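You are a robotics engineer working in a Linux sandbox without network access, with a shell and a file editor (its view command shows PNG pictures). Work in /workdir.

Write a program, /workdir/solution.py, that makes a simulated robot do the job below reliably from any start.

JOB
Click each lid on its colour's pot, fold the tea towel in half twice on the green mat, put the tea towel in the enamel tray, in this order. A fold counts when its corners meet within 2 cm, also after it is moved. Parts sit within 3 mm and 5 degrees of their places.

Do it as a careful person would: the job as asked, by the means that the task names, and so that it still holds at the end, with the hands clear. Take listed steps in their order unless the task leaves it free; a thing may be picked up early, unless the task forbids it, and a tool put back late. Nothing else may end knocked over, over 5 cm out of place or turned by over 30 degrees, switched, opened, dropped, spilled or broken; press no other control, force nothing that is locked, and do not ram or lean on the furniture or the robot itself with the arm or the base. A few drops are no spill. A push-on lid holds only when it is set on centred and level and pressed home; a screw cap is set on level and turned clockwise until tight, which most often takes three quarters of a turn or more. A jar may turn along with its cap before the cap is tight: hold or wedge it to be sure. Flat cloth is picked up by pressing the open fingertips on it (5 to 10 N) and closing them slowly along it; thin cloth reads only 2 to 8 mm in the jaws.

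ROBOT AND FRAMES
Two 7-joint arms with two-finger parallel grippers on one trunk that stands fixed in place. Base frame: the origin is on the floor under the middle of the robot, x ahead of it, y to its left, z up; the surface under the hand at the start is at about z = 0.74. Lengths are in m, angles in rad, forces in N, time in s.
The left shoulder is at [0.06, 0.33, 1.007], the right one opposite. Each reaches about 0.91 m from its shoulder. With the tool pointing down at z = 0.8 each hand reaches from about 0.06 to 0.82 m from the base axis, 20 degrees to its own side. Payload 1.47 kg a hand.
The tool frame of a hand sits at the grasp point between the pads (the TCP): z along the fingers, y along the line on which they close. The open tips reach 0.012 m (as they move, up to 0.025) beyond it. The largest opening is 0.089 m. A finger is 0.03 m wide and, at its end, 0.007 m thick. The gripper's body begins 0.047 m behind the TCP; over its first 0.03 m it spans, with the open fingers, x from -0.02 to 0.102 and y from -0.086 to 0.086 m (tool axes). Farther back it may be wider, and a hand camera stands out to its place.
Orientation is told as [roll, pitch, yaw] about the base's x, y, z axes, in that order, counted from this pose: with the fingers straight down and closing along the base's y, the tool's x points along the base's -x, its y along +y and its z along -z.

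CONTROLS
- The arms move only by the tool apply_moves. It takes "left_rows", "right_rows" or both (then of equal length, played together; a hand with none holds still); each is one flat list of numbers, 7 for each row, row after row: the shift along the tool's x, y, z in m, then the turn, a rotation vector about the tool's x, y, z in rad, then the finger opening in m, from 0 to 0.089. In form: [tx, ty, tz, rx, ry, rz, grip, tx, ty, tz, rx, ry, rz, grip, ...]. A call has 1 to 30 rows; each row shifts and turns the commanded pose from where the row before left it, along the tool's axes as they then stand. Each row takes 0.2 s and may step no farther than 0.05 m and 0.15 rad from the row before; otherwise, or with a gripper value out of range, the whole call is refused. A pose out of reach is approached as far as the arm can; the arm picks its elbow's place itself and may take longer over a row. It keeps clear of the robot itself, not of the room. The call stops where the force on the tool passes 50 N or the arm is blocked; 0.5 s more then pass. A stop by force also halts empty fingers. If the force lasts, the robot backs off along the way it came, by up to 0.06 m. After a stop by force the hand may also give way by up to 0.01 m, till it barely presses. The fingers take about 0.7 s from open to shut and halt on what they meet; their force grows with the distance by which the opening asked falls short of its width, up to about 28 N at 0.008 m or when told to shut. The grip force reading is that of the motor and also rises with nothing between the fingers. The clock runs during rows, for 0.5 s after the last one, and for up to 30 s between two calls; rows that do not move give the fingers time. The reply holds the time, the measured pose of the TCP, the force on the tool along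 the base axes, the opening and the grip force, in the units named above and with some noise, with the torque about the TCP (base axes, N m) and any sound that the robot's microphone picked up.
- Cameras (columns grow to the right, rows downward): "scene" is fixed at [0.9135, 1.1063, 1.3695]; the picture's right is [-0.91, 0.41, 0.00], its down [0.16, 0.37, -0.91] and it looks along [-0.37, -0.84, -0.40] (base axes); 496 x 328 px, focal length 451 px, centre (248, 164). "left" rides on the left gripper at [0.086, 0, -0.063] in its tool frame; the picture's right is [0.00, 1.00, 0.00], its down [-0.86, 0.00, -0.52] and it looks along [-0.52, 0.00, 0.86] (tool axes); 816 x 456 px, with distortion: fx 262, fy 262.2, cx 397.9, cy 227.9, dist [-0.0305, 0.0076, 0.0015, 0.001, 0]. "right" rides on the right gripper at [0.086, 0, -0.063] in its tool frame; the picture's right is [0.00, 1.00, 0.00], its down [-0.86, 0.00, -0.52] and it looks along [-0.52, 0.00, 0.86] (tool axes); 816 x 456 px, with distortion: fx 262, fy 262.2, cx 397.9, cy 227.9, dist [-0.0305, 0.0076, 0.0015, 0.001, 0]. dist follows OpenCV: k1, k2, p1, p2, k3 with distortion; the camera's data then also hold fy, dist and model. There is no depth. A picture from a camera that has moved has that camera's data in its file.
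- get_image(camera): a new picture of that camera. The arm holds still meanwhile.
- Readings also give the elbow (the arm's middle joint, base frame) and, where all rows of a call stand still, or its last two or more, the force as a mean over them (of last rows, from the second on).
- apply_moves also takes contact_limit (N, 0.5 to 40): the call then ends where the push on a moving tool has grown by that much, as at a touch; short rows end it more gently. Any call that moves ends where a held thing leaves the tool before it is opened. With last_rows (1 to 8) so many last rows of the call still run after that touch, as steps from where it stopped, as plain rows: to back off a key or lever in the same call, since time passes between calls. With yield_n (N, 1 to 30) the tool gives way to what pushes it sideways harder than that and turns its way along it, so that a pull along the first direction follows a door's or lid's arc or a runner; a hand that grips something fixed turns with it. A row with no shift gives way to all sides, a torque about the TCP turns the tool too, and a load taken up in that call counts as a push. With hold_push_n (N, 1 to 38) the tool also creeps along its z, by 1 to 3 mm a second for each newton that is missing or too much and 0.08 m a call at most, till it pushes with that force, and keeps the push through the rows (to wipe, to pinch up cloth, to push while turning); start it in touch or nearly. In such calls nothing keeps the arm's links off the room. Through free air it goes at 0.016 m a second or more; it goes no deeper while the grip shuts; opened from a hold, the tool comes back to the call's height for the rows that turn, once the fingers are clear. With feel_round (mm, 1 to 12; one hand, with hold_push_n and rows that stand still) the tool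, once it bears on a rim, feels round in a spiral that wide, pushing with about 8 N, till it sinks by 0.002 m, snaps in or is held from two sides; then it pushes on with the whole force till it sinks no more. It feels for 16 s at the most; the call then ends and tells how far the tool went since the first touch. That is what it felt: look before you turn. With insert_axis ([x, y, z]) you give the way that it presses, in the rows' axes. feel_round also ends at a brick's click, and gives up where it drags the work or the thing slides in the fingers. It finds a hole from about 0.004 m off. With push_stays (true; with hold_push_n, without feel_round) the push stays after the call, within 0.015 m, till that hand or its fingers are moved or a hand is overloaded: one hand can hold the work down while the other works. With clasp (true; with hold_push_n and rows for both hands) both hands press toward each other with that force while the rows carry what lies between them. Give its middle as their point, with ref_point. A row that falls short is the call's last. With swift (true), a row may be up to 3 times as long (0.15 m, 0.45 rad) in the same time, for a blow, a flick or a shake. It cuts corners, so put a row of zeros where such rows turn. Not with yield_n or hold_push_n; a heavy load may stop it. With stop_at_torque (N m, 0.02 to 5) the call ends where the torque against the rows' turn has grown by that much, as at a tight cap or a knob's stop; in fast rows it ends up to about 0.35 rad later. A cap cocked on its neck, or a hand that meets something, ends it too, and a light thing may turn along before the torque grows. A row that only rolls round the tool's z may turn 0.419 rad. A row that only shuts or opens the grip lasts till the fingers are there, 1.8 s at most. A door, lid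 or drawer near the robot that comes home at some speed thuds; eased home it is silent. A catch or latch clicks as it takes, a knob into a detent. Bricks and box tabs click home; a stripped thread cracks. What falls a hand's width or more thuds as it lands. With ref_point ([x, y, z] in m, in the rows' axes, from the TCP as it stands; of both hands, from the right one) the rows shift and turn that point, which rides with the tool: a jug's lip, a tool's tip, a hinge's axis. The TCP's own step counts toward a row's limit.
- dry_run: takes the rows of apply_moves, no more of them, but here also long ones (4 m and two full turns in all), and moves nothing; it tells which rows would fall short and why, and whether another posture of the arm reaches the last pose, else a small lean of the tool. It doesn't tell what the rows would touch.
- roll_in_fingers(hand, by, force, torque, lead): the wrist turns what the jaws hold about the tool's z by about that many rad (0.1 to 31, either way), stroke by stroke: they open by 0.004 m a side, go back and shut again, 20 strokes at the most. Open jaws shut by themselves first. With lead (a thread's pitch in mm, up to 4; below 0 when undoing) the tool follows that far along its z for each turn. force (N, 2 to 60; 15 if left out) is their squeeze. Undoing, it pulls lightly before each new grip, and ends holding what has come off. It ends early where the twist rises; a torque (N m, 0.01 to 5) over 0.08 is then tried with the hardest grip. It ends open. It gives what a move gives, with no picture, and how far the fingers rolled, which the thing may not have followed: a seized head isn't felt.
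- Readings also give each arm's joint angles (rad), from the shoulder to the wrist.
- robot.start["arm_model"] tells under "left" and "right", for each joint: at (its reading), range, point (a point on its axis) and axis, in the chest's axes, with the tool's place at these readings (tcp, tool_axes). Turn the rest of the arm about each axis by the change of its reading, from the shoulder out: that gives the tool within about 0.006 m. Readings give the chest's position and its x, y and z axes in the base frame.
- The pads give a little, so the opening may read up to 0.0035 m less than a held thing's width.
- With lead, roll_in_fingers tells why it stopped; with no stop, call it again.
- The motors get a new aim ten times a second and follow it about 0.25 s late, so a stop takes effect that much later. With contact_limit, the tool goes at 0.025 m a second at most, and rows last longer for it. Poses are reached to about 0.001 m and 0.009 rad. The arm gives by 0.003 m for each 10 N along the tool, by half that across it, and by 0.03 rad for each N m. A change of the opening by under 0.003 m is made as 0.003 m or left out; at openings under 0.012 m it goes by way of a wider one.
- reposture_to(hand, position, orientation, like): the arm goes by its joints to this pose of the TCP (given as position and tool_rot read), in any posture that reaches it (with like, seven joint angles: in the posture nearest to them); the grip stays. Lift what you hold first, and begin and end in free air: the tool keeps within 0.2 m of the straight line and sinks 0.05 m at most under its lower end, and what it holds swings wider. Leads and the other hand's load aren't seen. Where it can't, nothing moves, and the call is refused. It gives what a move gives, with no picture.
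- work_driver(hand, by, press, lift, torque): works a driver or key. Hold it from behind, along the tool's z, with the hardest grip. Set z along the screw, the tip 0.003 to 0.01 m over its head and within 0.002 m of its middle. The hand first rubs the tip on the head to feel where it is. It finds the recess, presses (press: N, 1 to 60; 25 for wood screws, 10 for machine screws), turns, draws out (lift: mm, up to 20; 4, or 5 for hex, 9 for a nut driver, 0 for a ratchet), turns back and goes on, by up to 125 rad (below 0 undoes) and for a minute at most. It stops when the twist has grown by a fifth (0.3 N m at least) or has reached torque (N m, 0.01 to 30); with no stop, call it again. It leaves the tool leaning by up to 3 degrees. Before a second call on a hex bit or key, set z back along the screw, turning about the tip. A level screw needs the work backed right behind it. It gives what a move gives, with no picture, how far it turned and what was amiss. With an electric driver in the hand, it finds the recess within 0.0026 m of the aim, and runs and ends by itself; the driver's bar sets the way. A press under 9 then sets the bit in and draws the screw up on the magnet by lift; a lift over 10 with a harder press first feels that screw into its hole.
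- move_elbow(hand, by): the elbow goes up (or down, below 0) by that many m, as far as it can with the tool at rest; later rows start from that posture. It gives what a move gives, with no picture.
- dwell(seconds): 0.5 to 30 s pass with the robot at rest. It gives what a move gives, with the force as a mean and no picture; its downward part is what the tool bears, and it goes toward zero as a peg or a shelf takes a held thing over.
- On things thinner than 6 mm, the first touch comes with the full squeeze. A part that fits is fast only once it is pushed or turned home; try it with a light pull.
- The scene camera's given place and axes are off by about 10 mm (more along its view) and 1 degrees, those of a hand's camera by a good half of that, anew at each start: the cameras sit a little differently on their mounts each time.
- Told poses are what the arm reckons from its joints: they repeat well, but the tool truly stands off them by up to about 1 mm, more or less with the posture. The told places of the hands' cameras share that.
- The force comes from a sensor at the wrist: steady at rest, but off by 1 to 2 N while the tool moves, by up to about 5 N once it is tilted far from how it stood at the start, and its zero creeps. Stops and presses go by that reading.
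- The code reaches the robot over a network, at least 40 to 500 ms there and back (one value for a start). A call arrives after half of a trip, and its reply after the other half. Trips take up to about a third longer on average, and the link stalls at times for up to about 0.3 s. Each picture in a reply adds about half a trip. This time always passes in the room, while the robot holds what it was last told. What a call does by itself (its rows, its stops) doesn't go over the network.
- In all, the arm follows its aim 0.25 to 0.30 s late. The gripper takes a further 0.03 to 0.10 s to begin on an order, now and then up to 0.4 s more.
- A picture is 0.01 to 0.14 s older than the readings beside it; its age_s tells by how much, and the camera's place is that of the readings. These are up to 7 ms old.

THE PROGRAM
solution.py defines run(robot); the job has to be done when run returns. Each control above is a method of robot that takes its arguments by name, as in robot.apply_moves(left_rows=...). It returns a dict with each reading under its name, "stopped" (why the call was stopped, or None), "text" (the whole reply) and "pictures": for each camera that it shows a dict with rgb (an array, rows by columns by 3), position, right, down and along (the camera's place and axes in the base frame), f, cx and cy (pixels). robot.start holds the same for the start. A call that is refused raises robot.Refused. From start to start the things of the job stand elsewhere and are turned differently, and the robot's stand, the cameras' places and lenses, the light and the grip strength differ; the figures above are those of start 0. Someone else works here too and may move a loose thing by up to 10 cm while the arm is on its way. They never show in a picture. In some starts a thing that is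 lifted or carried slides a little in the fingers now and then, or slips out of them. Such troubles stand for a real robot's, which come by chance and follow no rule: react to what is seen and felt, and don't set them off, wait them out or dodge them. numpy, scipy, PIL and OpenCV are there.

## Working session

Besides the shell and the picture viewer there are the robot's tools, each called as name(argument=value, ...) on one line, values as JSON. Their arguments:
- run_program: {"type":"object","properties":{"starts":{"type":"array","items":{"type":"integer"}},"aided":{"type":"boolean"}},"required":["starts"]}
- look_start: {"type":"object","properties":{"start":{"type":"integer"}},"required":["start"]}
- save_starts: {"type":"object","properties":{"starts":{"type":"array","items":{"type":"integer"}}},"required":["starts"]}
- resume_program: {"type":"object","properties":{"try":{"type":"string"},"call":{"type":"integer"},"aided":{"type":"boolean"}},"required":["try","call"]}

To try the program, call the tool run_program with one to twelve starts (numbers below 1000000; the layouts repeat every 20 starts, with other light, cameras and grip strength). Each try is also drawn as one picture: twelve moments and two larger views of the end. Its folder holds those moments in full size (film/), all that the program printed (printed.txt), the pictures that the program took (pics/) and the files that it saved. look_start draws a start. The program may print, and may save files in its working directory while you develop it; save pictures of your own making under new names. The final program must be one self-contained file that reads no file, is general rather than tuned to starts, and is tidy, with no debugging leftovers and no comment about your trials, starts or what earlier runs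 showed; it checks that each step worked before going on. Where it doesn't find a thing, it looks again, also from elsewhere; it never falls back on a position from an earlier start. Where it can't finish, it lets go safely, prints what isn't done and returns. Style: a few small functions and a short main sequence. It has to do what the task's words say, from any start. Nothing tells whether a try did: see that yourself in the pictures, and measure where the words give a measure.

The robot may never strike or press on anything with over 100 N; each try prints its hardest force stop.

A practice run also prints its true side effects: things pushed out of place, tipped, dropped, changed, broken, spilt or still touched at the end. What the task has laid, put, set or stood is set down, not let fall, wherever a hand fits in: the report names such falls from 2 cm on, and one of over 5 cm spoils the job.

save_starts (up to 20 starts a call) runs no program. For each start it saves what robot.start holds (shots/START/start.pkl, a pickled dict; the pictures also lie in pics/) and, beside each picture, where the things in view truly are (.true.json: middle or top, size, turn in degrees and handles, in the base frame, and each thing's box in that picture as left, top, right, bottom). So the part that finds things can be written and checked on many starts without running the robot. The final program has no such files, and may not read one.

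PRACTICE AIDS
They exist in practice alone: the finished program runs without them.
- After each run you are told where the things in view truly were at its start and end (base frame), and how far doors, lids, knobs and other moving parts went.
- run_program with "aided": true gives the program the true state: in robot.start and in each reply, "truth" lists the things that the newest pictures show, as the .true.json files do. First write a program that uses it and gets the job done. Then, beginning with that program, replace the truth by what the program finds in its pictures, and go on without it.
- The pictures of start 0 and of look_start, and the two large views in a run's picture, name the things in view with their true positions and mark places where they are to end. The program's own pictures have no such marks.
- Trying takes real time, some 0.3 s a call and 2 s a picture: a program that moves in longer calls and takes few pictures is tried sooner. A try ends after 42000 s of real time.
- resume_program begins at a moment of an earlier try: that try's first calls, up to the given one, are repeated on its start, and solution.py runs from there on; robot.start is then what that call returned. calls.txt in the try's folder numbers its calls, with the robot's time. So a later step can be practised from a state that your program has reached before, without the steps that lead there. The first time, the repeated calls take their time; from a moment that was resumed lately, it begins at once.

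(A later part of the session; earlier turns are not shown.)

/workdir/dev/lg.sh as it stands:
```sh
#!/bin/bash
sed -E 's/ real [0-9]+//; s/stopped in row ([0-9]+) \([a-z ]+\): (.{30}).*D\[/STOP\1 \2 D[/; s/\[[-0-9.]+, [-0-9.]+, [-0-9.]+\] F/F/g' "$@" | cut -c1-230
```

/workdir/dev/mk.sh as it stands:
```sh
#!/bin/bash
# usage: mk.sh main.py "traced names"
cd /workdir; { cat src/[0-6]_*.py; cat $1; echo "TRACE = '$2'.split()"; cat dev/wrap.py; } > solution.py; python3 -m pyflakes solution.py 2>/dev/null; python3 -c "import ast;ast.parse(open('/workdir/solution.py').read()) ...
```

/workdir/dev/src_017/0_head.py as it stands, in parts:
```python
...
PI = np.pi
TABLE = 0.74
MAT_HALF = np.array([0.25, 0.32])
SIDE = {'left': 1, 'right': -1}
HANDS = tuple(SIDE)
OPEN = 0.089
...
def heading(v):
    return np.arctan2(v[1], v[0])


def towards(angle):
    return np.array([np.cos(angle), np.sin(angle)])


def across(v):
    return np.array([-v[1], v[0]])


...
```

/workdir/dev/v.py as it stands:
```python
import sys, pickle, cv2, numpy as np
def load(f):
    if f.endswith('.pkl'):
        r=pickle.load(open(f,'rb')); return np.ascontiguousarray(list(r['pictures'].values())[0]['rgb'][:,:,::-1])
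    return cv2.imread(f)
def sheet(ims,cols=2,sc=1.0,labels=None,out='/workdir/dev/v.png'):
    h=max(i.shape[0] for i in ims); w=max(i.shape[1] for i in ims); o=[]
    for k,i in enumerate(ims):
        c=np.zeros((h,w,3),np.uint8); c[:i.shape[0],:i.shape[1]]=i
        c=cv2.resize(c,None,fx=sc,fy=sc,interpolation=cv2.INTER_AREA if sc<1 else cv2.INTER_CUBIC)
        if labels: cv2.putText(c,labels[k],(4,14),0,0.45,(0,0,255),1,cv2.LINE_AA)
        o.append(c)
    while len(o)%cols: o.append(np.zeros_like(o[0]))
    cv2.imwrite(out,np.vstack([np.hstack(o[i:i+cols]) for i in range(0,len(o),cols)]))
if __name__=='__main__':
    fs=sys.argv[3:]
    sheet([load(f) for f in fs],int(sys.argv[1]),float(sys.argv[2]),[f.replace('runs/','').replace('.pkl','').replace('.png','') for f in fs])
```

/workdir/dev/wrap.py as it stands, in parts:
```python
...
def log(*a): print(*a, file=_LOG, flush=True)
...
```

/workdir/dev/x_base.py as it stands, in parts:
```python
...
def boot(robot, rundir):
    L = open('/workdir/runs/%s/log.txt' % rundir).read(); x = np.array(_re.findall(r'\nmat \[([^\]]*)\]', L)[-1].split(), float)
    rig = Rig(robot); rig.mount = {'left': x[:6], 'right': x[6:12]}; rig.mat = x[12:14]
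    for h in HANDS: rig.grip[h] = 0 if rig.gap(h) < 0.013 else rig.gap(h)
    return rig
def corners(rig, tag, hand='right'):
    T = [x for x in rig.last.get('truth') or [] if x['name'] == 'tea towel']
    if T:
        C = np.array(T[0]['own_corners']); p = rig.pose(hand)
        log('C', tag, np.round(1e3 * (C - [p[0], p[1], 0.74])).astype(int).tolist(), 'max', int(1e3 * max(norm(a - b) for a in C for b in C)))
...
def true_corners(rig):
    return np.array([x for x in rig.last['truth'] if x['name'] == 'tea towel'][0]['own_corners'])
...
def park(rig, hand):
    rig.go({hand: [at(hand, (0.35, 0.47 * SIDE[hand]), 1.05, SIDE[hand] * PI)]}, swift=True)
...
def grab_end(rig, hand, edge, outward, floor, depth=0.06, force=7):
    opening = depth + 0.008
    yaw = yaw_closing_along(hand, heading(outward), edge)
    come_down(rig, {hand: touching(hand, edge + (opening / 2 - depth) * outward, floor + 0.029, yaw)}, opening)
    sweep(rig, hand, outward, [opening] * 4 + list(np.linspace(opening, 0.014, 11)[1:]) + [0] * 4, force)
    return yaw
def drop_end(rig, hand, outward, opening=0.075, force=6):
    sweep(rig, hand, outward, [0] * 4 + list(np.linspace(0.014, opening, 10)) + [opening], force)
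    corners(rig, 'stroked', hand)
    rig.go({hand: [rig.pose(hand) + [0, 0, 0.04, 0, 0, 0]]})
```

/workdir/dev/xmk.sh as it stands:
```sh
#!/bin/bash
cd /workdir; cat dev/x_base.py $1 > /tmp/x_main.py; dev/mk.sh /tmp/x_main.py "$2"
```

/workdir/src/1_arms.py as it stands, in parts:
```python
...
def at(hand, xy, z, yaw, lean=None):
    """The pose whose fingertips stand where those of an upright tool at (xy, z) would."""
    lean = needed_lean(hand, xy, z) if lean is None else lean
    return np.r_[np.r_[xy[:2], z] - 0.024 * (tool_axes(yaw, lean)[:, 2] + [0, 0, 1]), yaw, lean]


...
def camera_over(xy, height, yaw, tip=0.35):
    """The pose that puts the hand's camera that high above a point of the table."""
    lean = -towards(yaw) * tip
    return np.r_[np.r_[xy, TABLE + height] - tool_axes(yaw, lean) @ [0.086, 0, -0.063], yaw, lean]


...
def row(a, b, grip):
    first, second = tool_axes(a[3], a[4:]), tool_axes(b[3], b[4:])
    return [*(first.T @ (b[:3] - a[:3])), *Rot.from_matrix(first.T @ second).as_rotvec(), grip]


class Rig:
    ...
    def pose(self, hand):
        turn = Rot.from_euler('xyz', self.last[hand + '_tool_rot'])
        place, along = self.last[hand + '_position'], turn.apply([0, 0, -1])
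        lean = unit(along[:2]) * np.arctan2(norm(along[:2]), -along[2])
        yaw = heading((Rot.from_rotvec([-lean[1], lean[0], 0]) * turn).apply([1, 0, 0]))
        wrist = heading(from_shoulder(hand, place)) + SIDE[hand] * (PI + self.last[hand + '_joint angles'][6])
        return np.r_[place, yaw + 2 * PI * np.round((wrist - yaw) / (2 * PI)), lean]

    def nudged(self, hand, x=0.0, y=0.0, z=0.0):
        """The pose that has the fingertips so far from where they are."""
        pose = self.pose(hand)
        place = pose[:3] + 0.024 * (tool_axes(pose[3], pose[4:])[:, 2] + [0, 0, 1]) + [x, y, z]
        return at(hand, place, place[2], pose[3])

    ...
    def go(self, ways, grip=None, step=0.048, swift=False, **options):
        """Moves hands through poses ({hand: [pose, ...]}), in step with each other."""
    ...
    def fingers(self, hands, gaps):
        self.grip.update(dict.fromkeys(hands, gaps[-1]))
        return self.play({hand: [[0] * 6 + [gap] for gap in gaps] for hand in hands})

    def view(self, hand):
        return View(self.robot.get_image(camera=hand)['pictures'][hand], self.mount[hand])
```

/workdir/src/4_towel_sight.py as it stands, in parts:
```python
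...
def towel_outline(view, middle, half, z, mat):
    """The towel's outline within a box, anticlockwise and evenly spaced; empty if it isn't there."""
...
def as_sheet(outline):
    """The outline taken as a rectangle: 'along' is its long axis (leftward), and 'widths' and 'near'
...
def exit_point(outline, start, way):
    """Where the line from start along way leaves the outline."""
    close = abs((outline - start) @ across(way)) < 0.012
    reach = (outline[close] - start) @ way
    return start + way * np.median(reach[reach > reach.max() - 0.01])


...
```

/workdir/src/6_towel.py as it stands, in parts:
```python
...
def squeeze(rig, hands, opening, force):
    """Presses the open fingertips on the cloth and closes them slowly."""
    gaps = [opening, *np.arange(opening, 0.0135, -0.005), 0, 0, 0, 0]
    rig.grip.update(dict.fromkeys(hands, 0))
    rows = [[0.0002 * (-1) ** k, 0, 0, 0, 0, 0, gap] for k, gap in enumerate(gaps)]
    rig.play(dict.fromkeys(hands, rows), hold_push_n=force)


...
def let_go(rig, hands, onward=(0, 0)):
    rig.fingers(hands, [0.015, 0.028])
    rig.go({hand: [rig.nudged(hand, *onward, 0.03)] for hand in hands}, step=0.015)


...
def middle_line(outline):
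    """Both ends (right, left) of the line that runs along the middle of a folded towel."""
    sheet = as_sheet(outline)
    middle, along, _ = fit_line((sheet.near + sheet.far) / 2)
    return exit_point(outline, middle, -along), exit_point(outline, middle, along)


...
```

View /workdir/dev/v1.png

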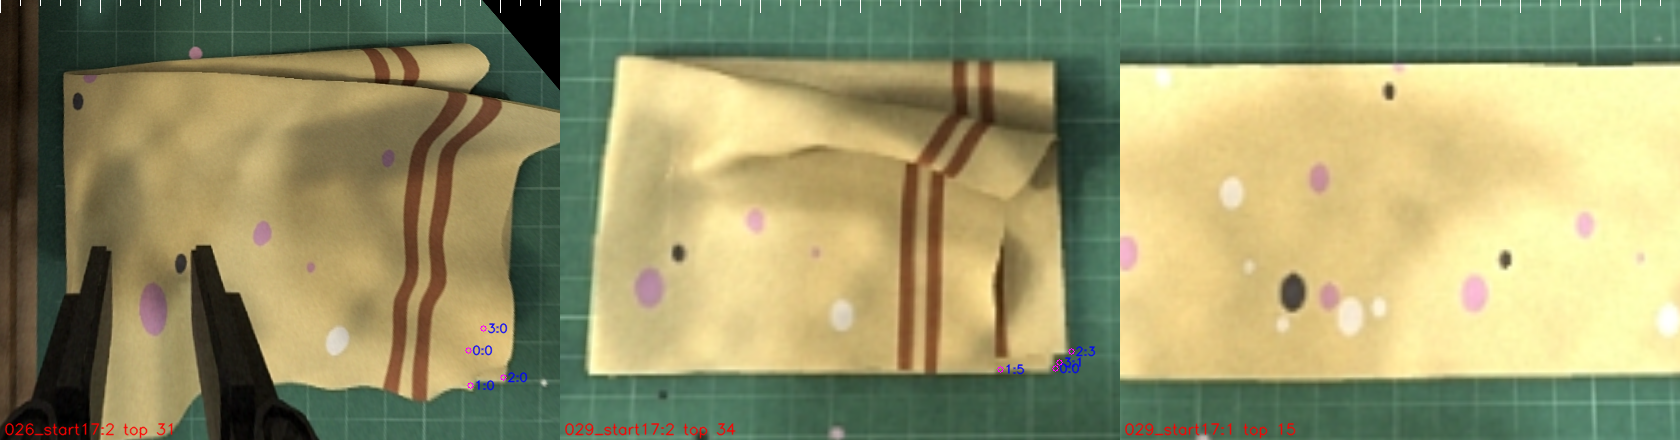

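```bash
cd /workdir; cat > dev/x1.py <<'E'
def run(robot):
    rig = boot(robot, '017_start17')
    rig.view('right')
    C = true_corners(rig)[:, :2]; out = np.array([0, -1.0])
    shift = C[[0, 2, 3]].mean(0) - C[1]; log('shift', shift)
    yaw = grab_end(rig, 'right', C[1] + [0.03, 0.005], out, TABLE + 0.003, depth=0.035, force=5); corners(rig, 'grabbed')
    rig.go({'right': [rig.nudged('right', z=0.012)]}); corners(rig, 'lifted')
    rig.go({'right': [rig.nudged('right', *shift, 0)]}, step=0.01); corners(rig, 'pulled')
    rig.go({'right': [rig.nudged('right', z=-0.008)]})
    drop_end(rig, 'right', out, 0.05, 4); corners(rig, 'released')
    rig.go({'right': [camera_over([0.46, -0.15], 0.27, -PI)]}, swift=True, grip=OPEN); view = rig.view('right')
    outline = towel_outline(view, rig.mat, MAT_HALF + 0.1, TABLE + 0.008, rig.mat)
    C = true_corners(rig)
    if max(norm(a - b) for a in C for b in C) > 0.03: return
    park(rig, 'right')
    up = np.array([0, 1.0]); s = as_sheet(outline); fold = exit_point(outline, s.middle, up); log('fold', fold)
    yaw = grab_end(rig, 'left', fold, up, TABLE + 0.003, depth=0.055, force=7); corners(rig, 'grabbed', 'left')
    tray = np.array([0.5, 0.27]); p = rig.pose('left')
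    def path(*steps, step=0.03):
        rig.go({'left': [at('left', xy, TABLE + 0.026 + h, yaw) for xy, h in steps]}, step=step)
    path((p[:2] + [0.003, 0.02], 0.025), (tray - [0.02, 0.2], 0.055), (tray - [0, 0.1], 0.055)); corners(rig, 'over', 'left')
    path((tray + [0, 0.05], 0.05), (tray + [0, 0.085], 0.022)); corners(rig, 'in', 'left')
    let_go(rig, ['left']); corners(rig, 'released', 'left')
    rig.go({'left': [camera_over(tray, 0.27, PI)]}, swift=True, grip=OPEN); rig.view('left')
E
dev/xmk.sh dev/x1.py ""
```

```text
(no output)
```

resume_program(try="029_start17", call=82, aided=true)

```text
start 17: the program ran to its end; ended at 224 s after 11 calls; force stops 0; side effects: none; picture: runs/032_start17/film.png
truly, at the start (base frame, m): pot lid middle [0.257, 0.208, 0.757], turned -90.0 degrees; pot lid middle [0.261, 0.44, 0.754], turned -105.0 degrees; pot lid middle [0.247, 0.117, 0.757], turned 129.0 degrees; pot lid middle [0.257, 0.27, 0.757], turned -90.0 degrees; pot lid middle [0.257, 0.332, 0.757], turned -90.0 degrees; tea towel middle [0.331, -0.399, 0.759], its own corners [[0.323, -0.362, 0.741], [0.451, -0.472, 0.743], [0.372, -0.424, 0.793], [0.21, -0.346, 0.741]], 25% lying open; green mat top [0.45, -0.22, 0.74], turned 90.0 degrees; enamel tray top [0.5, 0.27, 0.753], turned -90.0 degrees; drying rack middle [0.53, 0.615, 0.754], turned -90.0 degrees; enamel tray middle [0.5, 0.27, 0.761], turned -90.0 degrees
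truly, at the end (base frame, m): pot lid middle [0.257, 0.208, 0.757], turned -90.0 degrees; pot lid middle [0.261, 0.44, 0.754], turned -105.0 degrees; pot lid middle [0.247, 0.117, 0.757], turned 129.0 degrees; pot lid middle [0.257, 0.27, 0.757], turned -90.0 degrees; pot lid middle [0.257, 0.332, 0.757], turned -90.0 degrees; tea towel middle [0.447, -0.114, 0.745], its own corners [[0.371, -0.209, 0.741], [0.379, -0.202, 0.747], [0.379, -0.237, 0.741], [0.375, -0.21, 0.742]], 27% lying open; green mat top [0.45, -0.22, 0.74], turned 90.0 degrees; enamel tray top [0.5, 0.27, 0.753], turned -90.0 degrees; finger paint set middle [0.335, 0.27, 0.769], turned -90.0 degrees; finger paint board middle [0.425, 0.27, 0.744], turned -90.0 degrees; enamel tray middle [0.5, 0.27, 0.761], turned -90.0 degrees
```

```bash
cd /workdir; d=$(ls -d runs/* | tail -1); dev/lg.sh $d/log.txt
```

```text
  #1 shot001_right [[0.373, -0.211, 0.741], [0.373, -0.184, 0.745], [0.382, -0.219, 0.743], [0.376, -0.213, 0.742]] open 0.27 d [3, 36, 27, 8, 12, 29]
shift [ 0.004      -0.03033333]
  #2 t=206.8 r [0.4014, -0.1659, 0.8332] F[0.0, -0.2, -0.1] gap 0.0432 0.0   D[3, 36, 27, 8, 12, 29] Z[1, 5, 3, 2]
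  #3 t=208.5 r [0.403, -0.1656, 0.7713] F[0.0, -0.1, 0.1] gap 0.0432 0.1   D[3, 36, 27, 8, 12, 29] Z[1, 5, 3, 2]
  #4 t=212.8 r [0.4051, -0.1463, 0.7699] F[-0.2, -0.5, 5.5] gap 0.0040 27.5 {'hold_push_n': 5}  D[4, 26, 55, 30, 29, 55] Z[1, 9, 3, 2]
C grabbed [[-37, -55, 1], [-28, -1, 9], [-33, -26, 3], [-33, -56, 2]] max 55
  #5 t=214.0 r [0.403, -0.1471, 0.7802] F[0.2, -0.1, -0.2] gap 0.0040 27.7   D[4, 27, 59, 38, 37, 59] Z[1, 19, 1, 2]
C lifted [[-34, -57, 1], [-28, -1, 19], [-35, -20, 1], [-30, -58, 2]] max 59
  #6 t=215.7 r [0.4071, -0.178, 0.7797] F[0.2, 0.2, -0.2] gap 0.0040 27.2   D[4, 27, 35, 10, 8, 35] Z[1, 19, 3, 2]
C pulled [[-37, -30, 1], [-28, -1, 19], [-34, -22, 3], [-33, -32, 2]] max 35
  #7 t=216.9 r [0.4074, -0.1776, 0.773] F[-0.3, -0.6, 2.3] gap 0.0040 27.9   D[4, 26, 33, 8, 7, 34] Z[1, 12, 3, 2]
  #8 t=220.7 r [0.4077, -0.1998, 0.7671] F[0.4, 0.8, 2.7] gap 0.0508 0.6 {'hold_push_n': 4}  D[4, 34, 12, 26, 28, 10] Z[1, 7, 1, 3]
C stroked [[-37, -9, 1], [-28, -2, 7], [-29, -36, 1], [-33, -10, 3]] max 34
  #9 t=222.1 r [0.4075, -0.1996, 0.806] F[0.1, -0.2, 0.0] gap 0.0504 0.0   D[4, 35, 12, 27, 29, 10] Z[1, 7, 1, 2]
C released [[-36, -9, 1], [-28, -2, 7], [-28, -37, 1], [-32, -10, 2]] max 35
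  #10 t=223.6 r [0.4001, -0.1493, 0.9207] F[-0.5, -0.2, -0.6] gap 0.0888 0.1   D[4, 35, 12, 27, 29, 10] Z[1, 7, 1, 2]
  #11 shot002_right [[0.371, -0.209, 0.741], [0.379, -0.202, 0.747], [0.379, -0.237, 0.741], [0.375, -0.21, 0.742]] open 0.27 d [4, 35, 12, 27, 29, 10]
```

```bash
cd /workdir; cat > dev/x1.py <<'E'
def run(robot):
    rig = boot(robot, '017_start17')
    view = rig.view('right')
    outline = towel_outline(view, rig.mat, MAT_HALF + 0.1, TABLE + 0.008, rig.mat)
    park(rig, 'right')
    up = np.array([0, 1.0]); s = as_sheet(outline); fold = exit_point(outline, s.middle, up); log('fold', fold)
    yaw = grab_end(rig, 'left', fold, up, TABLE + 0.003, depth=0.065, force=7); corners(rig, 'grabbed', 'left')
    rig.view('left')
    tray = np.array([0.5, 0.27]); p = rig.pose('left')
    def path(*steps, step=0.03):
        rig.go({'left': [at('left', xy, TABLE + 0.026 + h, yaw) for xy, h in steps]}, step=step)
    path((p[:2] + [0.003, 0.02], 0.025), (tray - [0.02, 0.2], 0.055), (tray - [0, 0.1], 0.055)); corners(rig, 'over', 'left')
    rig.view('left')
    path((tray + [0, 0.03], 0.05), (tray + [0, 0.07], 0.022)); corners(rig, 'in', 'left')
    drop_end(rig, 'left', up, 0.05, 4); corners(rig, 'released', 'left')
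    rig.go({'left': [camera_over(tray, 0.27, PI)]}, swift=True, grip=OPEN); rig.view('left')
    log(robot.start.get('arm_model'))
E
dev/xmk.sh dev/x1.py ""; python3 - <<'E'
import pickle
s=pickle.load(open('/workdir/shots/0/start.pkl','rb'))
for h in ('left','right'):
    m=s['arm_model'][h]; print(h,m)
E
cat dev/kin.py
```

```text
left {'at': [1.45578, -0.72763, -0.80093, 2.0923, -0.49934, 1.59959, -2.35777], 'range': [[-3.05433, 3.05433], [-2.02458, 2.05949], [-3.05433, 3.05433], [-0.05236, 3.15905], [-3.05433, 3.05433], [-1.65806, 3.10669], [-3.05433, 3.05433]], 'point': [[0.06, 0.33, 0.0], [0.06, 0.33, 0.0], [0.0376, 0.5236, 0.2188], [0.0782, 0.5008, 0.2431], [0.3455, 0.2868, 0.3212], [0.3455, 0.2868, 0.3212], [0.3994, 0.2332, 0.2242]], 'axis': [[0.0, 0.0, -1.0], [0.9934, 0.1148, 0.0], [0.0764, -0.6607, -0.7468], [0.6299, 0.6126, -0.4775], [-0.7082, 0.7054, -0.0293], [0.7057, 0.7085, 0.0012], [-0.0012, -0.0006, 1.0]], 'slides': [False, False, False, False, False, False, False], 'tcp': [0.3996, 0.2333, 0.0744], 'tool_axes': [[-1.0, -0.0004, -0.0012], [-0.0004, 1.0, 0.0006], [0.0012, 0.0006, -1.0]]}
right {'at': [0.46984, -0.0377, 0.0918, 1.89735, 0.00262, 1.28037, -2.58187], 'range': [[-3.05433, 3.05433], [-2.02458, 2.05949], [-3.05433, 3.05433], [-0.05236, 3.15905], [-3.05433, 3.05433], [-1.65806, 3.10669], [-3.05433, 3.05433]], 'point': [[0.06, -0.33, 0.0], [0.06, -0.33, 0.0], [0.0502, -0.335, 0.2928], [0.0946, -0.307, 0.2948], [0.3912, -0.1205, 0.2714], [0.3912, -0.1205, 0.2714], [0.4557, -0.0801, 0.1745]], 'axis': [[0.0, 0.0, 1.0], [-0.4528, 0.8916, 0.0], [-0.0335, -0.017, 0.9993], [-0.5325, 0.8464, -0.0034], [0.8118, 0.5096, -0.285], [-0.5319, 0.8468, -0.0009], [0.0016, -0.0001, -1.0]], 'slides': [False, False, False, False, False, False, False], 'tcp': [0.4559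, -0.0801, 0.0247], 'tool_axes': [[-1.0, -0.0011, -0.0016], [-0.0011, 1.0, -0.0001], [0.0016, -0.0001, -1.0]]}
import numpy as np, pickle
from scipy.spatial.transform import Rotation as Rot
DOWN = np.diag([-1.0, 1.0, -1.0])
M = pickle.load(open('/workdir/shots/0/start.pkl','rb'))['arm_model']
CH = np.array([0,0,1.007])
def rod(a,t):
    K=np.array([[0,-a[2],a[1]],[a[2],0,-a[0]],[-a[1],a[0],0]])
    return np.eye(3)+np.sin(t)*K+(1-np.cos(t))*K@K
def fk(h,q):
    m=M[h]; R=np.eye(3); t=np.zeros(3); P=[];A=[]
    for p,a,q0,qi in zip(m['point'],m['axis'],m['at'],q):
        p=np.array(p);a=np.array(a)/np.linalg.norm(a)
        P.append(R@p+t+CH);A.append(R@a)
        r=rod(a,qi-q0); t=t+R@(p-r@p); R=R@r
    return R@np.array(m['tcp'])+t+CH, R@np.array(m['tool_axes']).T, np.array(P), np.array(A)
def ik(h,p,R,q=None,it=150):
    m=M[h]; lo,hi=np.array(m['range']).T
    s=1 if h=='right' else -1
    if q is None:
        az=np.arctan2(p[1]+0.33*s,p[0]-0.06)
        q=np.array([s*az,0.3,0,1.6,0,1.3,0.])
    q=np.array(q,float)
    for i in range(it):
        t,T,P,A=fk(h,q)
        e=np.r_[p-t,0.3*Rot.from_matrix(R@T.T).as_rotvec()]
        J=np.vstack([np.cross(A,t-P).T,0.3*A.T])
        Ji=J.T@np.linalg.inv(J@J.T+1e-4*np.eye(6))
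        dq=Ji@e
        if i<it-20:
            n=np.zeros(7); n[2]=-0.1*q[2]; dq+=(np.eye(7)-Ji@J)@n
        dq*=min(1,0.3/np.abs(dq).max())
        q=np.clip(q+dq,lo,hi)
    return q,np.linalg.norm(e)
def rot(yaw=0,pitch=0,roll=0):
    return Rot.from_euler('xyz',[roll,pitch,yaw]).as_matrix()@DOWN
if __name__=='__main__':
    np.set_printoptions(precision=3,suppress=True)
    for h in ('left','right'):
        t,T,P,A=fk(h,np.zeros(7)); print(h,t,T,P,A,sep='\n')
    for r in (0.2,0.25,0.3,0.5,0.65,0.7,0.72,0.75,0.78,0.8,0.85):
      for tilt in (0,0.2,0.4,0.6):
        q,e=ik('right',np.array([0.06+r,-0.33,0.76]),rot(np.pi,tilt))
        print(r,tilt,q,round(e,4))
```

resume_program(try="029_start17", call=82, aided=true)

```text
start 17: the program ran to its end; ended at 228 s after 13 calls; force stops 0; side effects: none; picture: runs/033_start17/film.png
truly, at the start (base frame, m): pot lid middle [0.257, 0.208, 0.757], turned -90.0 degrees; pot lid middle [0.261, 0.44, 0.754], turned -105.0 degrees; pot lid middle [0.247, 0.117, 0.757], turned 129.0 degrees; pot lid middle [0.257, 0.27, 0.757], turned -90.0 degrees; pot lid middle [0.257, 0.332, 0.757], turned -90.0 degrees; tea towel middle [0.331, -0.399, 0.759], its own corners [[0.323, -0.362, 0.741], [0.451, -0.472, 0.743], [0.372, -0.424, 0.793], [0.21, -0.346, 0.741]], 25% lying open; green mat top [0.45, -0.22, 0.74], turned 90.0 degrees; enamel tray top [0.5, 0.27, 0.753], turned -90.0 degrees; drying rack middle [0.53, 0.615, 0.754], turned -90.0 degrees; enamel tray middle [0.5, 0.27, 0.761], turned -90.0 degrees
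truly, at the end (base frame, m): pot lid middle [0.257, 0.209, 0.757], turned -90.0 degrees; pot lid middle [0.261, 0.44, 0.754], turned -105.0 degrees; pot lid middle [0.247, 0.117, 0.757], turned 129.0 degrees; pot lid middle [0.257, 0.27, 0.757], turned -90.0 degrees; pot lid middle [0.257, 0.332, 0.757], turned -90.0 degrees; tea towel middle [0.496, 0.281, 0.758], its own corners [[0.423, 0.166, 0.754], [0.418, 0.205, 0.758], [0.428, 0.169, 0.757], [0.424, 0.17, 0.756]], 26% lying open; green mat top [0.45, -0.22, 0.74], turned 90.0 degrees; enamel tray top [0.5, 0.27, 0.753], turned -90.0 degrees; finger paint board middle [0.425, 0.27, 0.744], turned -90.0 degrees; enamel tray middle [0.5, 0.27, 0.761], turned -90.0 degrees; finger paint set middle [0.335, 0.27, 0.769], turned -90.0 degrees; drying rack middle [0.53, 0.615, 0.754], turned -90.0 degrees
```

```bash
cd /workdir; d=$(ls -d runs/* | tail -1); dev/lg.sh $d/log.txt; python3 dev/v.py 2 0.8 $d/shot00[2-4]*.pkl runs/032_start17/shot002*.pkl
```

```text
  #1 shot001_right [[0.373, -0.211, 0.741], [0.373, -0.184, 0.745], [0.382, -0.219, 0.743], [0.376, -0.213, 0.742]] open 0.27 d [3, 36, 27, 8, 12, 29]
  #2 t=205.7 r [0.3489, -0.4709, 1.0504] F[0.3, 0.1, -0.1] gap 0.0888 0.0   D[3, 36, 27, 8, 12, 29] Z[1, 5, 3, 2]
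fold [0.44894406 0.0153    ]
  #3 t=207.7 l [0.4465, -0.0139, 0.8318] F[-0.1, -0.3, -0.2] gap 0.0727 0.1   D[3, 36, 27, 8, 12, 29] Z[1, 5, 3, 2]
  #4 t=209.2 l [0.4494, -0.0134, 0.7725] F[0.1, -0.2, 0.3] gap 0.0727 0.1   D[3, 36, 27, 8, 12, 29] Z[1, 5, 3, 2]
  #5 t=213.7 l [0.4512, -0.0478, 0.7679] F[0.0, 2.3, 7.3] gap 0.0079 24.5 {'hold_push_n': 7}  D[3, 35, 27, 8, 11, 28] Z[1, 5, 2, 2]
C grabbed [[-78, -165, 1], [-78, -138, 5], [-69, -172, 2], [-75, -166, 2]] max 35
  #6 shot002_left [[0.373, -0.213, 0.741], [0.373, -0.186, 0.745], [0.382, -0.22, 0.742], [0.376, -0.214, 0.742]] open 0.23 d [3, 35, 27, 8, 11, 28]
  #7 t=217.4 l [0.4979, 0.1701, 0.8182] F[-0.1, -0.4, 0.2] gap 0.0079 23.6   D[3, 35, 29, 8, 11, 30] Z[1, 5, 3, 2]
C over [[-80, -155, 1], [-79, -126, 5], [-70, -160, 3], [-77, -156, 2]] max 35
  #8 shot003_left [[0.418, 0.015, 0.741], [0.419, 0.044, 0.745], [0.428, 0.01, 0.743], [0.421, 0.014, 0.742]] open 0.21 d [3, 35, 29, 8, 11, 30]
  #9 t=220.4 l [0.4993, 0.3405, 0.7884] F[0.1, -0.4, 0.1] gap 0.0079 22.9   D[4, 37, 39, 4, 6, 35] Z[14, 18, 17, 16]
C in [[-76, -175, 14], [-81, -136, 18], [-71, -172, 17], [-75, -170, 16]] max 39
  #10 t=224.2 l [0.4999, 0.3619, 0.779] F[-0.1, -1.2, 4.0] gap 0.0499 1.3 {'hold_push_n': 4}  D[4, 37, 39, 4, 6, 35] Z[14, 18, 17, 16]
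C stroked [[-77, -196, 14], [-82, -157, 18], [-72, -193, 17], [-76, -192, 16]] max 39
  #11 t=225.3 l [0.4991, 0.3631, 0.8173] F[0.0, -0.2, -0.2] gap 0.0496 0.2   D[4, 37, 39, 4, 6, 35] Z[14, 18, 17, 16]
C released [[-76, -197, 14], [-81, -158, 18], [-71, -194, 17], [-75, -193, 16]] max 39
  #12 t=226.8 l [0.4418, 0.2683, 0.921] F[0.3, -0.4, -0.1] gap 0.0888 0.1   D[4, 37, 39, 4, 6, 35] Z[14, 18, 17, 16]
  #13 shot004_left [[0.423, 0.166, 0.754], [0.418, 0.205, 0.758], [0.428, 0.169, 0.757], [0.424, 0.17, 0.756]] open 0.26 d [4, 37, 39, 4, 6, 35]
{'left': {'at': [-0.5997, -0.26564, -0.32498, 2.20819, -0.09058, 1.18787, 2.26142], 'range': [[-3.05433, 3.05433], [-2.02458, 2.05949], [-3.05433, 3.05433], [-0.05236, 3.15905], [-3.05433, 3.05433], [-1.65806, 3.10669], [-3.05433,
```

View /workdir/dev/v.png

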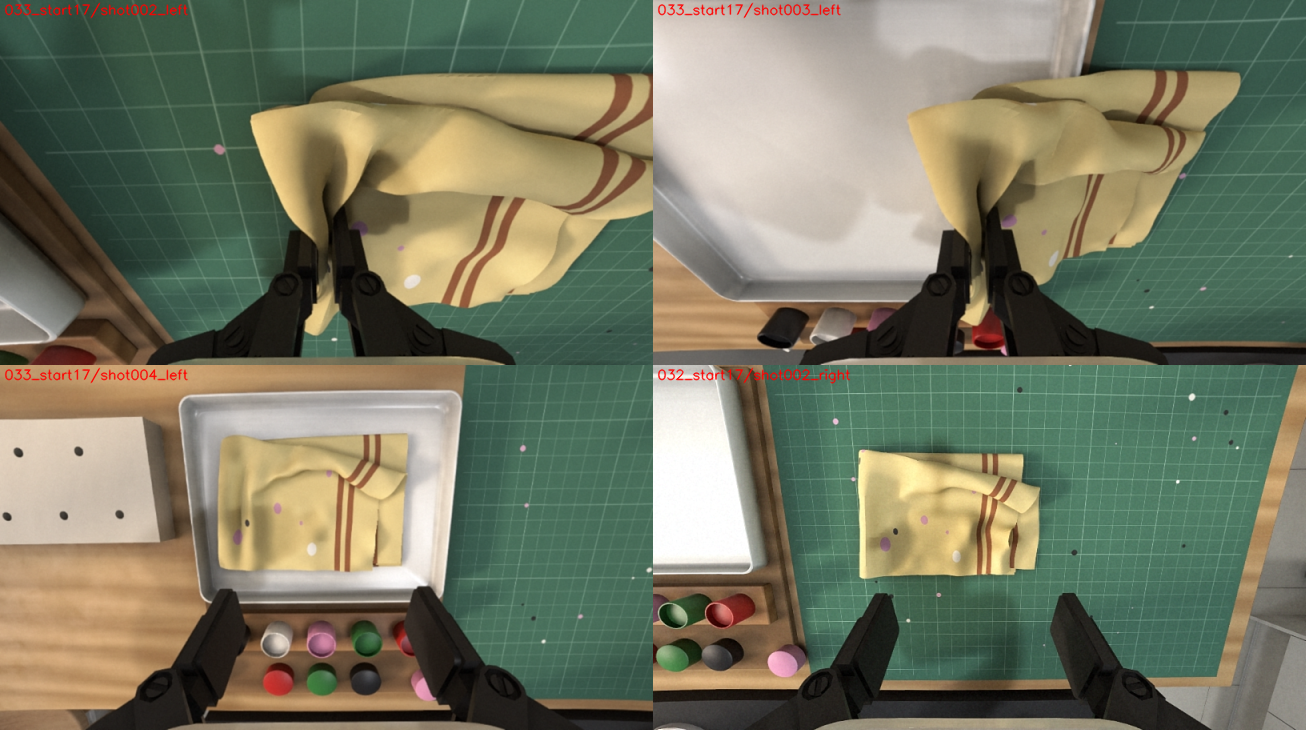

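```bash
cd /workdir; cat > dev/x1.py <<'E'
def pair(centre, way, span, z, leans):
    """way: heading of the strip; left takes the near side"""
    side = across(towards(way)); out = {}
    for hand, lean in zip(HANDS, leans):
        s = SIDE[hand] * side
        out[hand] = at(hand, centre + s * (span / 2 - 0.015), z + 0.015 * np.sin(lean), way - PI / 2 - (PI if hand == 'right' else 0), -s * lean)
    return out
def dry(rig, *poses):
    rows = {}
    for h in HANDS:
        path = [rig.pose(h)]
        for p in poses: path += list(np.linspace(path[-1], p[h], 4)[1:])
        rows[h + '_rows'] = np.ravel([row(a, b, 0.082) for a, b in zip(path, path[1:])]).tolist()
    t = rig.robot._r.dry_run(**rows)['text']; log('DRY', t[:600]); return t
def run(robot):
    rig = boot(robot, '017_start17')
    view = rig.view('right'); outline = towel_outline(view, rig.mat, MAT_HALF + 0.1, TABLE + 0.003, rig.mat)
    right, left = middle_line(outline); W = (right + left) / 2; way = heading(left - right); log(W, way)
    wide = pair(W, way - 0.4, 0.3, 0.92, (0.2, 0.2))
    rig.go({h: [wide[h]] for h in HANDS}, swift=True, grip=0.082); log(rig.last['text'])
    for dw in (0, -0.25, -0.45):
        for leans in ((0.1, 0.1), (0.2, 0.2), (0.35, 0.1), (0.35, 0.35)):
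            log('case', dw, leans)
            dry(rig, pair(W, way + dw, 0.126, 0.83, leans), pair(W, way + dw, 0.126, 0.76, leans), pair(W, way + dw, 0.126, 0.86, leans), pair(W - [0.05, 0.1], way - 0.45, 0.126, 1.02, leans),
                pair(W + [0.05, 0.18], way - 0.45, 0.126, 0.78, leans))
    rig.robot.get_image(camera='scene')
E
dev/xmk.sh dev/x1.py ""
```

```text
(no output)
```

resume_program(try="021_start17", call=71, aided=true)

```text
start 17: the program ran to its end; ended at 187 s after 15 calls; force stops 0; side effects: none; picture: runs/034_start17/film.png
truly, at the start (base frame, m): pot lid middle [0.257, 0.208, 0.757], turned -90.0 degrees; pot lid middle [0.261, 0.44, 0.754], turned -105.0 degrees; pot lid middle [0.247, 0.117, 0.757], turned 129.0 degrees; pot lid middle [0.257, 0.27, 0.757], turned -90.0 degrees; pot lid middle [0.257, 0.332, 0.757], turned -90.0 degrees; tea towel middle [0.331, -0.399, 0.759], its own corners [[0.323, -0.362, 0.741], [0.451, -0.472, 0.743], [0.372, -0.424, 0.793], [0.21, -0.346, 0.741]], 25% lying open; green mat top [0.45, -0.22, 0.74], turned 90.0 degrees; enamel tray top [0.5, 0.27, 0.753], turned -90.0 degrees; drying rack middle [0.53, 0.615, 0.754], turned -90.0 degrees; enamel tray middle [0.5, 0.27, 0.761], turned -90.0 degrees
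truly, at the end (base frame, m): pot lid middle [0.257, 0.208, 0.757], turned -90.0 degrees; pot lid middle [0.261, 0.44, 0.754], turned -105.0 degrees; pot lid middle [0.247, 0.117, 0.757], turned 129.0 degrees; pot lid middle [0.257, 0.27, 0.757], turned -90.0 degrees; pot lid middle [0.257, 0.332, 0.757], turned -90.0 degrees; tea towel middle [0.451, -0.2, 0.742], its own corners [[0.374, 0.021, 0.743], [0.376, -0.415, 0.741], [0.382, -0.421, 0.741], [0.379, 0.017, 0.741]], 51% lying open; green mat top [0.45, -0.22, 0.74], turned 90.0 degrees; enamel tray top [0.5, 0.27, 0.753], turned -90.0 degrees; finger paint set middle [0.335, 0.27, 0.769], turned -90.0 degrees
```

```bash
cd /workdir; d=$(ls -d runs/* | tail -1); cut -c1-650 $d/log.txt
```

```text
  #1 shot001_right [[0.374, 0.021, 0.743], [0.376, -0.415, 0.741], [0.382, -0.421, 0.741], [0.379, 0.017, 0.741]] open 0.51 d [6, 8, 436, 438, 442, 432]
[ 0.45069087 -0.19664342] 1.5754054944167322
  #2 t=180.0 real 13 l [0.3203, -0.1424, 0.923] [-0.0, -0.2, -0.4] F[0.3, 0.0, 0.0] gap 0.0820 0.0 r [0.5787, -0.251, 0.924] [0.0, -0.2, 2.74] F[0.1, -0.1, 0.3] gap 0.0820 0.0   D[6, 8, 436, 438, 442, 432] Z[3, 1, 1, 1]
time_s: 180.0
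left_position: [0.3203, -0.1424, 0.923]
left_tool_rot: [-0.002, -0.196, -0.398]
left_wrist_force: [0.3, 0.0, 0.0]
left_ft_torque: [0.01, 0.04, 0.0]
left_finger_gap: 0.082
left_gripper_force: 0.0
left_joint angles: [0.565, 0.204, 0.574, 1.998, -0.321, 0.846, -2.22]
left_elbow: [0.132, 0.2509, 1.2849]
right_position: [0.5787, -0.251, 0.924]
right_tool_rot: [0.0, -0.197, 2.745]
right_wrist_force: [0.1, -0.1, 0.3]
right_ft_torque: [0.01, 0.0, 0.0]
right_finger_gap: 0.082
right_gripper_force: 0.0
right_joint angles: [-0.597, 0.497, 0.867, 1.674, -0.265, 1.307, 0.726]
right_elbow: [0.2231, -0.3921, 1.248]
left joints allow a turn about the tool's z of: [0.873, -5.411]
right joints allow a turn about the tool's z of: [2.443, -4.189]
chest position: [0.0001, 0.0002, 1.007]
chest axes: [[1.0, 0.0, 0.0], [0.0, 1.0, 0.0], [0.0, 0.0, 1.0]]
case 0 (0.1, 0.1)
DRY left hand would fall short: row 3, 4, 7, 8, 9, 10, 11, 12, 13 (row 3: the arm would meet the other arm; short by 0.007 m and 0.017 rad; another posture of the arm reaches the last pose)
case 0 (0.2, 0.2)
DRY left hand would fall short: row 12 (row 12: the arm would meet the other arm; short by 0.023 m and 0.052 rad; another posture of the arm reaches the last pose)
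case 0 (0.35, 0.1)
DRY left hand would fall short: row 12 (row 12: the arm would meet the other arm; short by 0.042 m and 0.105 rad; another posture of the arm reaches the last pose)
case 0 (0.35, 0.35)
DRY every row is in reach
case -0.25 (0.1, 0.1)
DRY left hand would fall short: row 10, 11, 12, 13 (row 10: the arm would meet the other arm; short by 0.049 m and 0.052 rad; another posture of the arm reaches the last pose)
case -0.25 (0.2, 0.2)
DRY left hand would fall short: row 12 (row 12: the arm would meet the other arm; short by 0.015 m and 0.017 rad; another posture of the arm reaches the last pose)
case -0.25 (0.35, 0.1)
DRY left hand would fall short: row 12 (row 12: the arm would meet the other arm; short by 0.024 m and 0.017 rad; another posture of the arm reaches the last pose)
case -0.25 (0.35, 0.35)
DRY every row is in reach
case -0.45 (0.1, 0.1)
DRY left hand would fall short: row 10, 11, 12, 13 (row 10: the arm would meet the other arm; short by 0.022 m and 0.0 rad; another posture of the arm reaches the last pose)
case -0.45 (0.2, 0.2)
DRY left hand would fall short: row 12 (row 12: the arm would meet the other arm; short by 0.012 m and 0.0 rad; another posture of the arm reaches the last pose)
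case -0.45 (0.35, 0.1)
DRY left hand would fall short: row 12 (row 12: the arm would meet the other arm; short by 0.015 m and 0.0 rad; another posture of the arm reaches the last pose)
case -0.45 (0.35, 0.35)
DRY every row is in reach
  #3 shot002_scene [[0.374, 0.021, 0.743], [0.376, -0.415, 0.741], [0.382, -0.421, 0.741], [0.379, 0.017, 0.741]] open 0.51 d [6, 8, 436, 438, 442, 432]
```

```bash
cd /workdir; cat >> dev/x_base.py <<'E'
def pair(centre, way, span, z, leans):
    """way: heading of the strip; left takes the near side"""
    side = across(towards(way)); out = {}
    for hand, lean in zip(HANDS, leans):
        s = SIDE[hand] * side
        out[hand] = at(hand, centre + s * (span / 2 - 0.015), z + 0.015 * np.sin(lean), way - PI / 2 - (PI if hand == 'right' else 0), -s * lean)
    return out
def both(rig, *poses, **kw):
    return rig.go({h: [p[h] for p in poses] for h in HANDS}, **kw)
E
cat > dev/x1.py <<'E'
def run(robot):
    rig = boot(robot, '017_start17')
    view = rig.view('right'); outline = towel_outline(view, rig.mat, MAT_HALF + 0.1, TABLE + 0.003, rig.mat)
    right, left = middle_line(outline); W = (right + left) / 2; way = heading(left - right); log(W, way)
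    L, S = (0.25, 0.25), 0.124
    both(rig, pair(W, way - 0.4, 0.3, 0.92, L), pair(W, way, S, 0.82, L), swift=True, grip=0.082)
    both(rig, pair(W, way, S, 0.762, L), step=0.03)
    squeeze(rig, HANDS, 0.082, 10); corners(rig, 'pinched')
    rig.view('right'); rig.view('left')
    lay = way - 0.45; d = towards(lay); E = np.array([0.52, rig.mat[1] + 0.2]); M = (0.35, 0.35)
    both(rig, pair(W, way, S, 0.8, L), pair(W, way - 0.15, S, 0.9, M), pair(W, lay, S, 1.0, M), pair(E - 0.28 * d, lay, S, 1.0, M)); corners(rig, 'hang')
    rig.robot.get_image(camera='scene')
    both(rig, *[pair(E - b * d, lay, S, TABLE + h, l) for b, h, l in ((0.27, 0.225, M), (0.04, 0.055, L), (0, 0.034, L))]); corners(rig, 'land')
    rig.fingers(HANDS, [0.015, 0.028])
    both(rig, pair(E + 0.02 * d, lay, S, 0.8, L), step=0.015); corners(rig, 'released')
    both(rig, pair(E, lay, 0.35, 0.92, L), swift=True)
    rig.go({'left': [at('left', (0.35, 0.3), 1.0, PI / 2)], 'right': [camera_over(E - 0.1 * d, 0.3, -PI)]}, swift=True, grip=OPEN); rig.view('right')
E
dev/xmk.sh dev/x1.py ""
```

```text
(no output)
```

resume_program(try="021_start17", call=71, aided=true)

```text
start 17: the program ran to its end; ended at 212 s after 14 calls; force stops 0; side effects: none; picture: runs/035_start17/film.png
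truly, at the start (base frame, m): pot lid middle [0.257, 0.208, 0.757], turned -90.0 degrees; pot lid middle [0.261, 0.44, 0.754], turned -105.0 degrees; pot lid middle [0.247, 0.117, 0.757], turned 129.0 degrees; pot lid middle [0.257, 0.27, 0.757], turned -90.0 degrees; pot lid middle [0.257, 0.332, 0.757], turned -90.0 degrees; tea towel middle [0.331, -0.399, 0.759], its own corners [[0.323, -0.362, 0.741], [0.451, -0.472, 0.743], [0.372, -0.424, 0.793], [0.21, -0.346, 0.741]], 25% lying open; green mat top [0.45, -0.22, 0.74], turned 90.0 degrees; enamel tray top [0.5, 0.27, 0.753], turned -90.0 degrees; drying rack middle [0.53, 0.615, 0.754], turned -90.0 degrees; enamel tray middle [0.5, 0.27, 0.761], turned -90.0 degrees
truly, at the end (base frame, m): pot lid middle [0.257, 0.208, 0.757], turned -90.0 degrees; pot lid middle [0.261, 0.44, 0.754], turned -105.0 degrees; pot lid middle [0.247, 0.117, 0.757], turned 129.0 degrees; pot lid middle [0.257, 0.27, 0.757], turned -90.0 degrees; pot lid middle [0.257, 0.332, 0.757], turned -90.0 degrees; tea towel middle [0.494, -0.089, 0.744], its own corners [[0.395, -0.15, 0.741], [0.379, -0.152, 0.741], [0.398, -0.196, 0.741], [0.394, -0.155, 0.741]], 28% lying open; green mat top [0.45, -0.22, 0.74], turned 90.0 degrees; enamel tray top [0.5, 0.27, 0.753], turned -90.0 degrees; finger paint set middle [0.335, 0.27, 0.769], turned -90.0 degrees; finger paint board middle [0.425, 0.27, 0.744], turned -90.0 degrees; enamel tray middle [0.5, 0.27, 0.761], turned -90.0 degrees; drying rack middle [0.53, 0.615, 0.754], turned -90.0 degrees
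```

```bash
cd /workdir; d=$(ls -d runs/* | tail -1); dev/lg.sh $d/log.txt; python3 dev/v.py 2 0.8 $d/shot00[2-5]*.pkl
```

```text
  #1 shot001_right [[0.374, 0.021, 0.743], [0.376, -0.415, 0.741], [0.382, -0.421, 0.741], [0.379, 0.017, 0.741]] open 0.51 d [6, 8, 436, 438, 442, 432]
[ 0.45069087 -0.19664342] 1.5754054944167322
  #2 t=180.2 l [0.3963, -0.1973, 0.8242] F[0.4, -0.2, 0.1] gap 0.0820 0.0 r [0.5032, -0.1955, 0.8249] F[0.6, 0.0, 0.1] gap 0.0820 0.0   D[6, 8, 436, 438, 442, 432] Z[3, 1, 1, 1]
  #3 t=182.3 l [0.3982, -0.1972, 0.7645] F[0.2, -0.2, 0.0] gap 0.0820 0.1 r [0.5037, -0.1964, 0.7647] F[0.4, -0.1, 0.1] gap 0.0820 0.2   D[6, 8, 436, 438, 442, 432] Z[3, 1, 1, 1]
  #4 t=194.4 l [0.3999, -0.1995, 0.7696] F[0.5, 0.9, 10.2] gap 0.0067 5.3 r [0.506, -0.1953, 0.7691] F[-0.8, 0.1, 10.5] gap 0.0067 24.2 {'hold_push_n': 10}  D[6, 9, 369, 372, 376, 365] Z[3, 1, 1, 1]
C pinched [[-131, 178, 3], [-113, -191, 1], [-107, -198, 1], [-127, 174, 1]] max 376
  #5 shot002_right [[0.375, -0.017, 0.743], [0.393, -0.386, 0.741], [0.399, -0.393, 0.741], [0.379, -0.021, 0.741]] open 0.42 d [6, 9, 369, 372, 376, 365]
  #6 shot003_left [[0.375, -0.017, 0.743], [0.393, -0.386, 0.741], [0.399, -0.393, 0.741], [0.379, -0.021, 0.741]] open 0.42 d [6, 9, 369, 372, 376, 365]
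  #7 t=198.6 l [0.3493, -0.2447, 0.9956] F[1.5, -0.7, 0.0] gap 0.0036 27.8 r [0.4474, -0.2931, 0.9992] F[-0.5, 0.5, 0.5] gap 0.0043 17.3   D[10, 52, 35, 39, 47, 28] Z[46, 55, 22, 47]
C hang [[-99, 27, 46], [-132, 19, 55], [-106, -13, 22], [-105, 18, 47]] max 52
  #8 shot004_scene [[0.36, -0.231, 0.784], [0.337, -0.238, 0.789], [0.369, -0.249, 0.753], [0.359, -0.233, 0.785]] open 0.06 d [2, 49, 24, 37, 36, 22]
  #9 t=201.8 l [0.4724, 0.0045, 0.7778] F[0.2, -0.8, 3.8] gap 0.0043 27.9 r [0.568, -0.04, 0.7765] F[-0.1, 0.7, 3.8] gap 0.0048 19.1   D[5, 47, 16, 41, 46, 16] Z[1, 1, 1, 1]
C land [[-173, -111, 1], [-189, -113, 1], [-170, -157, 1], [-173, -116, 1]] max 47
  #10 t=204.5 l [0.4729, 0.005, 0.7773] F[0.2, 0.0, 0.1] gap 0.0281 0.0 r [0.5674, -0.0408, 0.7761] F[0.4, 0.0, 0.5] gap 0.0281 0.1   D[5, 47, 16, 41, 46, 15] Z[1, 1, 1, 1]
  #11 t=206.1 l [0.4796, 0.023, 0.8012] F[-0.1, 0.0, 0.0] gap 0.0281 0.1 r [0.5763, -0.0205, 0.8029] F[0.5, -0.3, 0.2] gap 0.0281 0.1   D[5, 47, 16, 41, 46, 15] Z[1, 1, 1, 1]
C released [[-181, -130, 1], [-197, -132, 1], [-178, -176, 1], [-182, -134, 1]] max 47
  #12 t=207.9 l [0.3699, 0.0547, 0.9234] F[0.3, -0.2, 0.3] gap 0.0281 0.1 r [0.6697, -0.0891, 0.9239] F[0.2, -0.4, 0.2] gap 0.0281 0.0   D[5, 47, 16, 41, 46, 15] Z[1, 1, 1, 1]
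  #13 t=210.5 l [0.3498, 0.3008, 0.9986] F[0.0, 0.0, -0.1] gap 0.0888 0.0 r [0.4186, -0.1073, 0.9506] F[-0.3, -0.1, -0.7] gap 0.0888 0.1   D[5, 47, 16, 41, 46, 15] Z[1, 1, 1, 1]
  #14 shot005_right [[0.395, -0.15, 0.741], [0.379, -0.152, 0.741], [0.398, -0.196, 0.741], [0.394, -0.155, 0.741]] open 0.28 d [5, 47, 16, 41, 46, 15]
```

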